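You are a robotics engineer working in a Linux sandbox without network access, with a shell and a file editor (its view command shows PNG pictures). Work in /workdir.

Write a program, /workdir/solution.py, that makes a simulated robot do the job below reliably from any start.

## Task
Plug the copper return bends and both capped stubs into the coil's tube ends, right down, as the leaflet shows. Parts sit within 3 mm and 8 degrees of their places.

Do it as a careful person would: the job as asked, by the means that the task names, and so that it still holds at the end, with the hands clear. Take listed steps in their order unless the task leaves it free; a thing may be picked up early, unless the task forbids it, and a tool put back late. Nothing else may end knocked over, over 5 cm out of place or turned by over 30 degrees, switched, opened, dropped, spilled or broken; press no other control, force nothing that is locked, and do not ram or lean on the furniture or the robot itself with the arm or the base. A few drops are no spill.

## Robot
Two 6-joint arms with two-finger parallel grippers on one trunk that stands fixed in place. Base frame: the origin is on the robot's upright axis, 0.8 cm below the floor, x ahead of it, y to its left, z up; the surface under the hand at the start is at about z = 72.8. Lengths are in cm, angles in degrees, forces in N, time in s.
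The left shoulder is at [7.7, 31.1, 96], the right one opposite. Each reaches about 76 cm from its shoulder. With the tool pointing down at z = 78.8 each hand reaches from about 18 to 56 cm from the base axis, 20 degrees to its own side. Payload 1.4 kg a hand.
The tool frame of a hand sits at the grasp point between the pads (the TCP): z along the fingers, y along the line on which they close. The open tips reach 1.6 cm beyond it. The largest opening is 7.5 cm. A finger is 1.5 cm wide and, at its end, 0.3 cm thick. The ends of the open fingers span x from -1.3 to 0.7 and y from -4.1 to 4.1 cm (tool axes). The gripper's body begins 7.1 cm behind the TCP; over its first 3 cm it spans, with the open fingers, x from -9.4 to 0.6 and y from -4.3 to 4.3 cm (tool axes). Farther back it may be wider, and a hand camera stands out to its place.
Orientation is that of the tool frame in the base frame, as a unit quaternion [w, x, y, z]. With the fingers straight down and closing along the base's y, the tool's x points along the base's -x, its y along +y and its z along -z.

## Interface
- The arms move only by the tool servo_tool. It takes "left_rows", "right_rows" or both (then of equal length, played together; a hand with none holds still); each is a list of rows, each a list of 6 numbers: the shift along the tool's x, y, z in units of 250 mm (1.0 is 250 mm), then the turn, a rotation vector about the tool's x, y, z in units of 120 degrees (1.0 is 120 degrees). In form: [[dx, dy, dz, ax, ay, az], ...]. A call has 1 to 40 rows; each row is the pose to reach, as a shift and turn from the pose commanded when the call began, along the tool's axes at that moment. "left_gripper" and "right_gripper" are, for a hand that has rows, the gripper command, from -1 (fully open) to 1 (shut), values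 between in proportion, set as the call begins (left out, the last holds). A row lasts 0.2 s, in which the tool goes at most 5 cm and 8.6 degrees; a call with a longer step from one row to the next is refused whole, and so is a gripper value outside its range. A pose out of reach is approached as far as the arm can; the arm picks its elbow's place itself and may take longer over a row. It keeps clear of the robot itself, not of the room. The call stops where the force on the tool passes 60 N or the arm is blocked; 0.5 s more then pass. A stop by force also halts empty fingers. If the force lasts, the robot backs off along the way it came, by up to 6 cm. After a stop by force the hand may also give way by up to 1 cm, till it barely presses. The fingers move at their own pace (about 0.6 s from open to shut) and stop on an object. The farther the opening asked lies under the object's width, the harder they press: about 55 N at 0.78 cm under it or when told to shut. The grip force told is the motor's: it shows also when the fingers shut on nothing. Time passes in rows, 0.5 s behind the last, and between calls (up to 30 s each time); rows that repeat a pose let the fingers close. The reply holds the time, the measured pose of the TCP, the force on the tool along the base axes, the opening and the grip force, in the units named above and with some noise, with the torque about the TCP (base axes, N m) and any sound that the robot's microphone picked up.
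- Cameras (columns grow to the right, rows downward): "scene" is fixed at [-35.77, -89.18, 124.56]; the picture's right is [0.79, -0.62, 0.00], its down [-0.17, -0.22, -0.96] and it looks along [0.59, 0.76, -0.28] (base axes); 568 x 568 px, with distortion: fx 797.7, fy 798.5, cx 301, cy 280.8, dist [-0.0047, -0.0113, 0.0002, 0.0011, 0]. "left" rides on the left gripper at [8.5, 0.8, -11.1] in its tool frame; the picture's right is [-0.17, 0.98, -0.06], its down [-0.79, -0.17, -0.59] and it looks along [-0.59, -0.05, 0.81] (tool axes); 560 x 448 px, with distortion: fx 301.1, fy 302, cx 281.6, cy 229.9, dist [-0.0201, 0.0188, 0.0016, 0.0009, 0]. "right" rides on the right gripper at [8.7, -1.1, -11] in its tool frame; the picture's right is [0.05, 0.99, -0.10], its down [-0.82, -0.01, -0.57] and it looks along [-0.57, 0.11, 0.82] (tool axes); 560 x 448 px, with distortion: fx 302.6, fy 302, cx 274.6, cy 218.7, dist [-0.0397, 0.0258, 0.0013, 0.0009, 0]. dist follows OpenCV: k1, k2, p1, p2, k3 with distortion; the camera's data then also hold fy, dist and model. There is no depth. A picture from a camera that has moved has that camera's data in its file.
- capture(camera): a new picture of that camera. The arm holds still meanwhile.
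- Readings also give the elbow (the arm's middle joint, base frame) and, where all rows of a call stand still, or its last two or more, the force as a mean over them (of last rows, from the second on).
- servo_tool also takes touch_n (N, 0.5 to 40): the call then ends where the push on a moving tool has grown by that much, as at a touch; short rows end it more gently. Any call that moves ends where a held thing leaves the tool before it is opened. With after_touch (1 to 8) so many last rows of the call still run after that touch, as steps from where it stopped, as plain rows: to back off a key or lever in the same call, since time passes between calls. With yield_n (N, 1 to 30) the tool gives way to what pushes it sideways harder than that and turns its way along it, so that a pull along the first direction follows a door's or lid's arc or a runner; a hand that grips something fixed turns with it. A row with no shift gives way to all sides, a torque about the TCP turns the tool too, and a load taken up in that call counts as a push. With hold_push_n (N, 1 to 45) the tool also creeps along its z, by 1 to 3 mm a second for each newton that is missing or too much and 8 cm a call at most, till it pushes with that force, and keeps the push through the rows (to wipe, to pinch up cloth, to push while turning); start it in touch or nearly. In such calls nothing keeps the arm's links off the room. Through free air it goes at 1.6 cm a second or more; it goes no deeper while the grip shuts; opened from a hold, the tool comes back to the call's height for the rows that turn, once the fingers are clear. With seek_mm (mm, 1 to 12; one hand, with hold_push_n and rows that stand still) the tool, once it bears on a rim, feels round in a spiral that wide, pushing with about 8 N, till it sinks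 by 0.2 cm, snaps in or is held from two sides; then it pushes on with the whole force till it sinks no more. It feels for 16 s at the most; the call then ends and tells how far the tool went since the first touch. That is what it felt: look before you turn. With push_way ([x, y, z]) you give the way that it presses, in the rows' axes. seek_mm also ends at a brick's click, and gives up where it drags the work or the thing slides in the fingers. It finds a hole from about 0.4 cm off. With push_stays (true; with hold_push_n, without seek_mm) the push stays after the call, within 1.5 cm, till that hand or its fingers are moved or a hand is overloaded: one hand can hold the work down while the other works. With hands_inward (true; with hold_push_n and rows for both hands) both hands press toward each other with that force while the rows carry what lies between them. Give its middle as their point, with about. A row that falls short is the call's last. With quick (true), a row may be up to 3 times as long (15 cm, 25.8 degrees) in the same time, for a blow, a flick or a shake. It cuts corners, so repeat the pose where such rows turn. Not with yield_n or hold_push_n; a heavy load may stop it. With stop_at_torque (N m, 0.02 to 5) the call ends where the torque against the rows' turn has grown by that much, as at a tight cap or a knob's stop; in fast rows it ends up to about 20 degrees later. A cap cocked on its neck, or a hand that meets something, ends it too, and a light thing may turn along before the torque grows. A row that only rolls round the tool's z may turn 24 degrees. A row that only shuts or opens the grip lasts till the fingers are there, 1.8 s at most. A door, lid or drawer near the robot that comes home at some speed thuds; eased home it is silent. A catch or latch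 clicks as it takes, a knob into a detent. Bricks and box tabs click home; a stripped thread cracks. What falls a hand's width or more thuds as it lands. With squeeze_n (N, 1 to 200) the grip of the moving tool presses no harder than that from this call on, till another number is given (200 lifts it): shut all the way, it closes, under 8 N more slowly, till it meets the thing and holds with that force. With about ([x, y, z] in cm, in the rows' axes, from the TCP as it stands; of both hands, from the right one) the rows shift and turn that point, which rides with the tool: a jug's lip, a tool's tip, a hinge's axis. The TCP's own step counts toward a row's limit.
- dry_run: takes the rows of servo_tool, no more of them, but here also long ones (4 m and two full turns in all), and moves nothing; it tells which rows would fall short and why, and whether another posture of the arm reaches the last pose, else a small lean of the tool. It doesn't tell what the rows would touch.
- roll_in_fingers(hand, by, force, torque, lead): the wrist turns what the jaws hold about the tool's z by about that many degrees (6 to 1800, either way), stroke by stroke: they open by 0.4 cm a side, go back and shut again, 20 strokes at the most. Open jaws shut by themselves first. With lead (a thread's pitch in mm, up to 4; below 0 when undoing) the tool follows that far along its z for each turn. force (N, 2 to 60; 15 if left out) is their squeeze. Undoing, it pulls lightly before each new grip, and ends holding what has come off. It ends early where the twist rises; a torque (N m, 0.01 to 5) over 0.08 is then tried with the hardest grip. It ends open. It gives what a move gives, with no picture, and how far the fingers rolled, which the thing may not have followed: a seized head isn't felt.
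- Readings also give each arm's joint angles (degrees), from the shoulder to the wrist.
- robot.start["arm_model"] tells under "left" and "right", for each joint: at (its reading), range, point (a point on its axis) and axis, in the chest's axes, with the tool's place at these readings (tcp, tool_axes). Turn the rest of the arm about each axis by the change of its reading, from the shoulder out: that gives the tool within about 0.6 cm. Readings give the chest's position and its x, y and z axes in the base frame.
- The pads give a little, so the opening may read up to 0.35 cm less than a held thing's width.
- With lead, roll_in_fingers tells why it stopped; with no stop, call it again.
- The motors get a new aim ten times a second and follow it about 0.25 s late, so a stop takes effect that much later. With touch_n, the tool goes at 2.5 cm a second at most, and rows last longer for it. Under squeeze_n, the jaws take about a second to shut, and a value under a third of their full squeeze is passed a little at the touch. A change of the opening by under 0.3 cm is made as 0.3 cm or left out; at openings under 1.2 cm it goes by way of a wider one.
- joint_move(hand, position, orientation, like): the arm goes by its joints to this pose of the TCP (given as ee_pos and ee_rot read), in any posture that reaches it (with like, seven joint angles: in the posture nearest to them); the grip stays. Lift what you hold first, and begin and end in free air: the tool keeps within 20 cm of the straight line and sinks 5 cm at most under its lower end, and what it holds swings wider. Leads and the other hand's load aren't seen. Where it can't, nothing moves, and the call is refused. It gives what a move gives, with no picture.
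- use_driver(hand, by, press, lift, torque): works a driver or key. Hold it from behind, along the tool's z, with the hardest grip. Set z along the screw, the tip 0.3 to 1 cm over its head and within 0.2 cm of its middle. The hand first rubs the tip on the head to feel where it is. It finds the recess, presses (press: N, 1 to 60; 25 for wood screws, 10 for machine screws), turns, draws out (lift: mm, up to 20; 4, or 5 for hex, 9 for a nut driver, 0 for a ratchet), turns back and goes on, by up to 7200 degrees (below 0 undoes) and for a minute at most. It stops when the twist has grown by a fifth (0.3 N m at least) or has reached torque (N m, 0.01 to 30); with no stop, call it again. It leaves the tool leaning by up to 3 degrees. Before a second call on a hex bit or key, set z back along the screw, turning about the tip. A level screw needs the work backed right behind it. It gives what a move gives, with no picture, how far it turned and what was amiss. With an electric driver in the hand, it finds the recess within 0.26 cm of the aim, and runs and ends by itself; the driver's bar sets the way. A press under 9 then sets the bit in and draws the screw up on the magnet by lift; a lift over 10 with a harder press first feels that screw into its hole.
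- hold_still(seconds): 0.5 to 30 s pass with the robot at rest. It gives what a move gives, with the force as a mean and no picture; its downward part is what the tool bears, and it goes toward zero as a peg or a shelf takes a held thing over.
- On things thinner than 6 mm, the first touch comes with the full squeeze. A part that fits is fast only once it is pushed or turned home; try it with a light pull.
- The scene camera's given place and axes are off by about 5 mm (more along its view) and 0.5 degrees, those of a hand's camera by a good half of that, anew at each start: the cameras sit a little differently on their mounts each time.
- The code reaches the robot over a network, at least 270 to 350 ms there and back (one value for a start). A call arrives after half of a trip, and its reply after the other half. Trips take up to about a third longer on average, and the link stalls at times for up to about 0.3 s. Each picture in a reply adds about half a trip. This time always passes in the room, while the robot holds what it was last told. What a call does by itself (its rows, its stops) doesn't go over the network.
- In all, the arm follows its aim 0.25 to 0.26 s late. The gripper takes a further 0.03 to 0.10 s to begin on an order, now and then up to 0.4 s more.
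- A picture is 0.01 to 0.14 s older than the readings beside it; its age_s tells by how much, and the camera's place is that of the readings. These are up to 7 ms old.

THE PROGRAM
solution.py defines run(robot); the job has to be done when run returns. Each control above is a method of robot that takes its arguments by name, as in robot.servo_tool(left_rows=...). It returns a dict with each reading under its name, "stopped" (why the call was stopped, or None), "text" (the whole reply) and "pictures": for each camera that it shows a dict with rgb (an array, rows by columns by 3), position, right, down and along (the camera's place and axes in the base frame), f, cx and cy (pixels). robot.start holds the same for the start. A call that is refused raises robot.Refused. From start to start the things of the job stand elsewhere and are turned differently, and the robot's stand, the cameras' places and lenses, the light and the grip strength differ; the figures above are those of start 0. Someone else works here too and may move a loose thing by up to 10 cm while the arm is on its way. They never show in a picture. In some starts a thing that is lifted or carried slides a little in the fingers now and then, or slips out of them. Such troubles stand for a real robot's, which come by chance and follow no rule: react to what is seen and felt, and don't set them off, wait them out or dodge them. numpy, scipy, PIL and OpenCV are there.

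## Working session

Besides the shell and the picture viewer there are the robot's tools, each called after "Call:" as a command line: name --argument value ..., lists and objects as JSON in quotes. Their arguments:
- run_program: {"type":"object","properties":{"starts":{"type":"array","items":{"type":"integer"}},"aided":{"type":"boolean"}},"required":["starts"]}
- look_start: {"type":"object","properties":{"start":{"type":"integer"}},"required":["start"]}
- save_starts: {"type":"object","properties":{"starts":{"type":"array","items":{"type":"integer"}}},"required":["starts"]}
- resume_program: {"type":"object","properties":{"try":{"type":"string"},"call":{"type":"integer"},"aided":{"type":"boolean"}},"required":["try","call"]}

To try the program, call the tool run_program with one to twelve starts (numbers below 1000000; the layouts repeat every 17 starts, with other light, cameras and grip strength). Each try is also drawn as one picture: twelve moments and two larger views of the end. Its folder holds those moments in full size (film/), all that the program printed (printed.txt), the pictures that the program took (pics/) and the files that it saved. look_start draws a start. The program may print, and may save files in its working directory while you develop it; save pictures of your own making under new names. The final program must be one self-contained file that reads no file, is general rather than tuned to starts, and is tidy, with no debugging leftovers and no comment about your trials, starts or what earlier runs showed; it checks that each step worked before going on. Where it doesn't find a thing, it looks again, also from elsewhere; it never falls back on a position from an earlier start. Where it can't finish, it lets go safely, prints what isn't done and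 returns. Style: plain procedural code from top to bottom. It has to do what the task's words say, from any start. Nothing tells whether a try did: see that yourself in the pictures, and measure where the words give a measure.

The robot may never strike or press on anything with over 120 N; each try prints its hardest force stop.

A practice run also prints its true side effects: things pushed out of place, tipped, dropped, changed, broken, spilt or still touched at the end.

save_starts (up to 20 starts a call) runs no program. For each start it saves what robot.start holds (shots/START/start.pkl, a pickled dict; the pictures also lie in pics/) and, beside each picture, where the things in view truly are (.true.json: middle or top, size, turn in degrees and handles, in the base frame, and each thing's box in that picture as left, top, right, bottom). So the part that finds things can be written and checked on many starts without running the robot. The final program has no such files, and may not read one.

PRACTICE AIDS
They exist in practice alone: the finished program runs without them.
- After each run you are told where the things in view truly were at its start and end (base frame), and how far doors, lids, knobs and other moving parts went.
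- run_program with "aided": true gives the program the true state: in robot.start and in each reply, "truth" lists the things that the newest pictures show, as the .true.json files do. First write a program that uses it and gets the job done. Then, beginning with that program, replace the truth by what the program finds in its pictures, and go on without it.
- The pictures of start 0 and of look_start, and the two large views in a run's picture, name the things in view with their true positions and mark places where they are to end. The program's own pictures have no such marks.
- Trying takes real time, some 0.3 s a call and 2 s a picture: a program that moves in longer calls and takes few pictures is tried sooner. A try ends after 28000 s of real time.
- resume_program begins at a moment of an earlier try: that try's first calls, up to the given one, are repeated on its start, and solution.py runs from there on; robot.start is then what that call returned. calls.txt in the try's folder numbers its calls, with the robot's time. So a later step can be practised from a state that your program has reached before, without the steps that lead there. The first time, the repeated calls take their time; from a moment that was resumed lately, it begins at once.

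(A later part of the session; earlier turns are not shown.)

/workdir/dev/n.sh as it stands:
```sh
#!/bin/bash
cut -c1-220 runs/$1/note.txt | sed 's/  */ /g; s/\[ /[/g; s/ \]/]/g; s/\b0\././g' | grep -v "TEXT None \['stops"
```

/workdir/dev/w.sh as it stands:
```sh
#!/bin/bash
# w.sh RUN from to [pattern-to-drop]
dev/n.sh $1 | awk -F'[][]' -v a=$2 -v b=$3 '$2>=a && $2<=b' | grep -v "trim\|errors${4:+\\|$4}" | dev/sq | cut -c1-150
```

```bash
cd /workdir && cat dev/t28.py | head -80; cat dev/p28.sh; cat dev/held.py; cat dev/k.py
```

```text
import sys,time,traceback;sys.path.insert(0,'dev')
import fake
from fake import *
N=[0,0]
def send(arm,commands,opening=None):
    arm['joints']=arm['command']=commands[-1];N[0]+=1;N[1]+=len(commands)
    if opening is not None: arm['opening']=max(opening,WIDTH[open_seats(job)[0]['kind']] if open_seats(job) else 0)
def follow(arm,path,opening=None,rest=2):
    send(arm,path,opening)
    if arm['held']: X.append(min(tool_at(arm,q)[0,3] for q in path[len(path)//5:]))
    return True
fake.send=send;fake.follow=follow;fake.snap=lambda a:dict(camera=tool_pose(a)@camera_mount(a))
fake.sight_part=lambda v,k,p,*a,**kw:(p,1.);fake.keep=fake.true_off=lambda *a:None;fake.survey=lambda j:None;fake.silhouette=lambda *a:[[]]
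def two(job,things):
    if any(a['held'] for a in job['arms']):
        p=things[-1]['pose'][:3,3];e=[(tool_pose(a)@camera_mount(a))[:3,3]-p for a in job['arms']];AN[len(job['seated'])]=(int(np.degrees(np.arccos(unit(e[0])@unit(e[1])))),int(max(map(norm,e))))
    return []
fake.two_views=two;fake.trim=lambda *a:None;fake.bow=lambda a,d,n=1:send(a,[a["joints"]+np.eye(6)[1]*d]);fake.push=lambda a,p,f:send(a,line(a,raised(tool_pose(a),-.2),1));fake.align=lambda j,a,g:send(a,[line(a,g@inv(a["held"]["pose"]),1)[-1]])
for run in sys.argv[1:]:
    A=pickle.load(open(f'runs/{run}/views.pkl','rb'))[1];arms=[A['left'],A['right']];G=[];fake.say=lambda *a:G.append(a);t0=time.time();arms[0]['partner'],arms[1]['partner']=arms[::-1]
    job=dict(arms=arms,loose=pickle.load(open(f'runs/{run}/parts.pkl','rb')),seated=[],seats=[seat_of(s) for s in STEPS]);N[:]=0,0;AN={};X=[]
    for i in range(4):
        try: work(job,i);finish(job);break
        except Setback as e: print('  ',len(job['seated']),e,[f.name for f in traceback.extract_tb(e.__traceback__)][2:],[g[3:7] for g in G if g[0]=='PLAN'][-1])
    print(run[9:],len(job['seated']),int(time.time()-t0),'s',N,'angles',[a for a,d in AN.values()],'far',max(d for a,d in AN.values()),'x',int(min(X)))
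R=$(ls runs/01[234]_*/views.pkl | cut -d/ -f2); echo $R | xargs -n 8 -P2 sh -c 'OMP_NUM_THREADS=1 python3 dev/t28.py "$@" > /tmp/o_$1.txt 2>&1' _; cat /tmp/o_*.txt | sed 's/  */ /g; s/\b0\././g'; rm /tmp/o_*
import sys,re;sys.path.insert(0,'dev')
from fake import *
import fake
def load_kept(run,tags=('held',)):
    """yields dict(call,tag,kind,views,pose,start,things,truth,first)"""
    K=pickle.load(open(f'runs/{run}/kept.pkl','rb'));A=pickle.load(open(f'runs/{run}/views.pkl','rb'))[1]
    tf=f'runs/{run}/truth.pkl'
    if not os.path.exists(tf):
        L=pickle.load(open(f'runs/{run}/log.pkl','rb'));pickle.dump([None if isinstance(r,str) else r.get('truth') for n,k,r,t in L],open(tf,'wb'))
    T=pickle.load(open(tf,'rb'))
    notes=[(int(l[1:l.index(']')]),l[l.index(']')+1:].strip()) for l in open(f'runs/{run}/note.txt') if l.startswith('[')]
    seats=[seat_of(s) for s in STEPS]
    for call,tag,kind,V,P in K:
        if tag not in tags: continue
        plan=[(c,l) for c,l in notes if c<call and l.startswith('PLAN')][-1];n=int(plan[1].split()[1]);side=plan[1].split()[3]
        prev=[l for c,l in notes if plan[0]<c<call and l.startswith(('held','push'))]
        now=[l for c,l in notes if c==call]
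        start=P
        if tag=='held':
            g=np.array([float(x) for x in re.search(r'\[(.*?)\]',[l for l in now if l.startswith('held')][0]).group(1).split()]);g[3:]=np.radians(g[3:]);start=moved(P,-g)
        tr=(T[call] or [])+(T[call-1] or []);c=[t for t in tr if 'evap' in t['name']];truth=None
        if c:
            c=c[0];sc=c['size'][0]/32.75;C=frame(turn('z',c['yaw']+90),np.r_[c['centre'][:2],c['foot_top_z'][1]])
            mid=carry(P,[0,0,1.85 if kind=='bend' else 3.47]);ts=[t for t in tr if kind in t['name']]
            if ts:
                t=min(ts,key=lambda t:norm(carry(inv(C),t['centre'])/sc-mid));truth=dict(mid=carry(inv(C),t['centre'])/sc,tilt=t['tilt'],yaw=t['yaw']-c['yaw'])
        def views(V=V,side=side):
            for s,v in zip(('left','right') if len(V)==2 else (side,),V):
                if 'tones' not in v:
                    h=np.float32(np.unpackbits(v['hand']).reshape(v['rgb'].shape[:2]));v=dict(v);develop(A[s],v);v['hand']=h
                yield v
        yield dict(call=call,tag=tag,kind=kind,views=lambda f=views:list(f()),pose=P,start=start,things=seats[:n],truth=truth,first=not prev,pushed=any(l.startswith('push') for l in prev+now),seat=seats[n],side=side)
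def err(d,P):
    t=d['truth'];return np.r_[carry(P,[0,0,1.85 if d['kind']=='bend' else 3.47])-t['mid'],np.degrees(np.arccos(min(1,P[2,2])))-t['tilt'],(np.degrees(np.arctan2(-P[0,1],P[1,1]))-t['yaw']+90)%180-90 if d['kind']=='bend' else 0]
# k.py RUN call... : overlays of kept sightings
import sys;sys.path.insert(0,'dev')
from fake import *
run=sys.argv[1];K=pickle.load(open(f'runs/{run}/kept.pkl','rb'));ims=[]
raw=os.environ.get('RAW')
for c in map(int,sys.argv[2:]):
    for call,tag,kind,V,P in K:
        if call==c:
            for v in V:
                v['hand']=np.float32(np.unpackbits(v['hand']).reshape(v['rgb'].shape[:2]))
                h=int(4.2*300/norm(carry(P,[0,0,2])-v['camera'][:3,3]))
                im=overlay(v,[(kind,P)][:0 if raw else 1],centre=project(v,v['camera'],carry(P,[0,0,2 if kind=='bend' else 3.5])),half=h,z=190/h)
                im=cv2.resize(im,(380,380));cv2.putText(im,f'{c} {tag}',(4,16),0,0.5,(0,255,255));ims.append(im)
while len(ims)%4: ims.append(np.zeros_like(ims[0]))
cv2.imwrite('v/a.png',np.vstack([np.hstack(ims[i:i+4]) for i in range(0,len(ims),4)]))
```

```bash
cd /workdir && dev/w.sh 015_start10 60 182 | cut -c1-135
```

```text
[66] FOUND ('y', [-16.0, -15.6, -13.4], 1.0, .83) ('b', [-14.4, -20.1, -12.5], 1.0, .83) ('b', [-.5, -31.1, -12.8], -.0, .83) ('b', [-2
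[66] PLAN 0 bend left [-2. 23. -12.] 1.00 (0, 27, 0, (1.4)) 1.49 1.58
[70] part 10 [.04 1.23 -.1 -4.8] .77 tool [-.74 -.65 .68 -2.26 .04 -4.32]
[72] part 4 [.04 -1.17 -.04 6.26] .66 tool [1.33 .03 -.44 2.87 -.32 5.39]
[74] part 1.80 [.08 -.04 .01 .36] .75 tool [.16 -.09 .03 .25 .16 .33]
[76] part 0 [-.04 .04 .01 -.33] .87 tool [.1 .09 -.02 .16 .16 -.6]
[78] grip 1.09 [.11 .1 -.03 .14 .17 -.55]
[84] held [-.05 -.1 .11 -.83 .03 -.53] .92 [(.93, 222), (.88, 306)]
[87] held [.03 .02 -.01 .22 -.76 .19] .98 [(.86, 205), (.88, 288)]
[87] off [-.05 .02 .01] [.57 -.11 -.54]
[90] held [.02 -.02 -.04 .25 -.1 .57] .62 [(.82, 196), (.89, 285)]
[90] push 0 [-. -.01 .26 .71 .72 .81] TRUE [-.1 .02 .21] 2
[94] held [.02 .03 .02 .16 -.21 .07] .68 [(.81, 201), (.87, 283)]
[94] push 8 [.01 .02 .01 1.02 .81 .83] TRUE [-.1 .02 -.08] 2
[98] check .76 .85 [-.24 .04 -.02 1.1 9.01 1.14] TRUE [-.1 .02 -.08] 0
[98] PLAN 1 bend right [-1. -31. -13.] -.00 (-79, 12, -22, (.4)) 1.97 3.34
[102] part 10 [.15 -.16 -.03 -.79] .93 tool [.34 -.3 .14 -.61 1.23 -1.1]
[104] part 4 [-.07 .01 -. .18] .91 tool [.2 -.4 .15 .66 .45 .28]
[106] part 1.80 [.01 .01 .06 .2] .92 tool [.05 -.09 .13 .12 .13 .26]
[108] part 0 [.04 -.02 .04 .95] .96 tool [. . .07 .29 -.11 1.11]
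[111] grip 1.29 [.07 .09 .11 -.05 .14 1.22]
[119] held [-1.01 .76 .21 14.67 14.15 2.02] .97 [(.69, 287), (.84, 207)]
[119] SETBACK the part sits badly in the fingers
[120] PUT [-12.01 -5.12 -11.9] .00
[161] FOUND ('y', [-15.9, -15.6, -13.4], 1.0, .8) ('b', [-14.4, -20.1, -12.5], 1.0, .87) ('b', [2.4, 23.2, -12.5], 1.0, .89) ('b', [-6.
[161] PLAN 1 bend right [-7. -29. -13.] -.00 (-79, 12, -22, (.4)) 1.90 3.34
[164] part 10 [.01 -.02 -.06 .45] .99 tool [.29 -.15 .2 -.46 -.25 1.23]
[166] part 4 [.05 -.01 .09 .07] .98 tool [.27 -.12 .16 -.07 -.18 .28]
[168] part 1.80 [.02 .01 .01 .24] .98 tool [.04 -.15 .13 .16 -.09 .31]
[170] part 0 [. .02 .01 .01] .96 tool [-.02 -.03 .05 -.02 .01 -.03]
[173] grip 1.29 [.19 -.03 .22 -.15 .42 .09]
[179] held [-.46 .39 .11 2.78 2.36 -.27] .98 [(.73, 292), (.85, 211)]
[179] SETBACK the part sits badly in the fingers
[180] PUT [-11.49 1.02 -10.87] .36
```

```bash
cd /workdir && dev/w.sh 015_start11 290 345 | cut -c1-260; dev/n.sh 015_start11 | grep "TEXT" | cut -c1-220 | head; cat dev/t35.py
```

```text
[295] held [-. .04 -.01 .69 .86 .3] .96 [(.8, 295), (.86, 134)]
[295] push 0 [-.01 .03 1. -1.83 -.76 .95] TRUE [.12 .08 .98] 1
[299] held [-.01 -.01 -.01 -.07 .62 -.14] .93 [(.77, 304), (.85, 131)]
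[299] push 8 [-.1 -.09 .76 -2.28 .44 .71] TRUE [.03 -.02 .69] 2
[303] held [.01 .08 -.01 1.37 .41 -.27] .95 [(.75, 325), (.87, 116)]
[303] push 14 [-.12 -.09 -.04 -1.01 1.38 .66] TRUE [.03 -.02 -.08] 0
[307] check .90 .93 [-.08 .04 -.05 -.13 2.08 -.45] TRUE [.03 -.02 -.08] 0
[307] PLAN 4 bend left [-7. 23. -12.] 1.00 (36, 12, 0, (1.2)) 1.31 1.22
[307] SETBACK there is no clear way
[308] TEXT ['right hand out of reach, approached as far as the arm can: row 16 (row 16: the arm would meet the other arm; short by .6 cm and 1.0 degre
[311] TEXT ['right hand out of reach, approached as far as the arm can: row 1 (row 1: the arm would meet the other arm; short by .4 cm and 1.0 degrees
[313] SETBACK the arm was held up
[314] TEXT ['right hand out of reach, approached as far as the arm can: row 1 (row 1: the arm would meet the other arm; short by .5 cm and 1.0 degrees
[317] TEXT ['right hand out of reach, approached as far as the arm can: row 1 (row 1: the arm would meet the other arm; short by .6 cm and 1.0 degrees
[319] SETBACK the arm was held up
[308] TEXT ['right hand out of reach, approached as far as the arm can: row 16 (row 16: the arm would meet the other arm; short by .6 cm and 1.0 degrees)']
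[311] TEXT ['right hand out of reach, approached as far as the arm can: row 1 (row 1: the arm would meet the other arm; short by .4 cm and 1.0 degrees)']
[314] TEXT ['right hand out of reach, approached as far as the arm can: row 1 (row 1: the arm would meet the other arm; short by .5 cm and 1.0 degrees)']
[317] TEXT ['right hand out of reach, approached as far as the arm can: row 1 (row 1: the arm would meet the other arm; short by .6 cm and 1.0 degrees)']
import sys;sys.path.insert(0,'dev')
from fake import *
for run in sys.argv[1:]:
    L=pickle.load(open(f'runs/{run}/log.pkl','rb'));N=open(f'runs/{run}/note.txt').read().split('\n');G={};A={s:make_arm(Fake(L),s) for s in('left','right')}
    for l in N:
        if 'PLAN' in l: plan=' '.join(l.replace('np.float64','').split()[2:])[:52]
        if '] grip' in l: G[int(l[1:l.index(']')])]=plan
    for i,s,C,b,a,r in replay_cmds(L):
        F=lambda q:forward(A[s],q)[0]
        if i in G: f0=r[s+'_force'];d0=deg(gap(F(a),F(b)))
        if i-1 in G and i<int(os.environ.get('M',400)): print(i,G[i-1],'close',d0[:3].round(1),'lift',deg(gap(F(a),F(b))).round(1),'F',np.round(r[s+'_force']))
```

```bash
cd /workdir && for d in runs/01[45]_*; do dev/n.sh ${d#runs/} | awk -v r=${d#runs/} '/PLAN/{p=$0;g="";h=0} /\] grip/{g=$3} /\] held/{if(!h && p ~ /\((-)?(79|90),/){sub(/.*\] /,"",p); print r,p,"|",g,"|",$3,$4,$5,$6,$7,$8,$9}; h=1} /SETBACK/{if(p ~ /\((-)?(79|90),/) print "    ",g,$0}' | dev/sq; done; cat dev/t38.py
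```

```text
014_start14 -.00 (90, -18, 44, (.8)) 2.39 2.54 | 1.16 | [.88 -.32 .36 -3.05 -4. -1.09] .93
 1.16 [1141] SETBACK the arm was held up
014_start14 -.00 (90, -18, 22, (.8)) 2.76 4.51 | 1.16 | [.97 1.93 2.11 40.69 58.89 -84.38] .81
 1.16 [1306] SETBACK the part sits badly in the fingers
 1.16 [1307] SETBACK there is no place to put the part down
 1.16 [1307] SETBACK there is no place to put the part down
 .00 [474] SETBACK a grip missed its part
 1.23 [520] SETBACK the part sits badly in the fingers
 1.23 [523] SETBACK the part slipped out of the fingers
 .00 [572] SETBACK a grip missed its part
015_start10 -.00 (-79, 12, -22, (.4)) 1.97 3.34 | 1.29 | [-1.01 .76 .21 14.67 14.15 2.02] .97
 1.29 [119] SETBACK the part sits badly in the fingers
015_start10 -.00 (-79, 12, -22, (.4)) 1.90 3.34 | 1.29 | [-.46 .39 .11 2.78 2.36 -.27] .98
 1.29 [179] SETBACK the part sits badly in the fingers
015_start10 -.00 (90, -18, 62, (.8)) 3.25 2.53 | 1.06 | [.48 -.35 .4 -12.17 .95 -3.72] .80
015_start10 .00 (79, -3, 22, (.4)) 3.77 1.75 | 1.29 | [.31 -.43 .4 -4.89 -5.67 1.64] .96
015_start11 -.00 (-90, 12, 0, (.5)) 1.48 2.11 | 1.14 | [.12 .55 .24 13.6 1.36 -2.37] .92
015_start12 -.00 (-90, 42, -22, (.5)) 1.42 2.96 | 1.40 | [-.73 . .24 .65 6.47 8.4] .89
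015_start13 -.00 (90, 12, 0, (.5)) 1.83 2.59 | 1.25 | [-.28 -.32 .14 -3.38 .48 -.25] .93
015_start3 .00 (-79, 12, 0, (.4)) 1.78 2.05 | 1.21 | [-.81 -.26 .2 -3.87 6.89 3.2] .98
 1.21 [382] SETBACK the part sits badly in the fingers
015_start3 .00 (79, 42, -22, (.4)) 2.70 2.86 | .97 | [-.54 -.12 .25 -1.42 9.38 3.16] .99
015_start6 -.00 (90, 12, 0, (.5)) 1.45 2.86 | 1.30 | [-.28 -.51 .15 -5.51 .88 -.18] .92
015_start9 .00 (-90, 12, -22, (.5)) 1.79 3.48 | 1.25 | [-.38 .49 .01 5.58 1.63 .36] .96
015_start9 .20 (79, 12, 0, (.4)) 3.00 1.27 | 1.00 | [-.1 -1.42 .49 -29.26 4.09 38.04] .97
 1.00 [415] SETBACK the part sits badly in the fingers
 [462] SETBACK a part is not where it was seen
 .00 [511] SETBACK a grip missed its part
015_start9 -.00 (79, 12, 0, (.4)) 2.68 1.27 | 1.09 | [.42 -.27 .16 -6.65 -7.99 5.62] .99
from held import *
import time
rng=np.random.default_rng(1);res=[];FX=[];tt=[]
for run in sys.argv[1:]:
  A=pickle.load(open(f'runs/{run}/views.pkl','rb'))[1];last=None
  for d in load_kept(run,('held','check')):
    final=d['tag']=='check' and d['call']==last and last!=done;last=d['call']
    if d['first'] and d['tag']=='held' or final:
      done=last if final else None
      for s,v in zip(('left','right'),d['views']()):
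        if s==d['side'] and not final: continue
        things=[seat_of(x) for x in STEPS] if final else d['things']
        if not v['seen']: print('unseen',run,d['call']);continue
        D=tool_at(A[s],v['joints'],v['play'])@camera_mount(A[s])@inv(v['camera']);FX.append(deg(gap(D,np.eye(4))))
        for j in range(2):
            S=frame(turn('z',rng.normal()*3*j),np.r_[rng.normal(size=2)*3*j,0]);t=time.time()
            c=slide_to_coil(dict(v,camera=S@D@v['camera']),things);tt.append(time.time()-t);g=deg(gap(c@inv(v['camera']),np.eye(4)));ok=norm(g[:2])<1;res.append(ok)
            if not ok: print(run,d['call'],final,j,v['seen'],g.round(1))
print(np.mean(res),len(res),np.mean(tt),'fix std',np.std(FX,0),'max',np.abs(FX).max(0))
```

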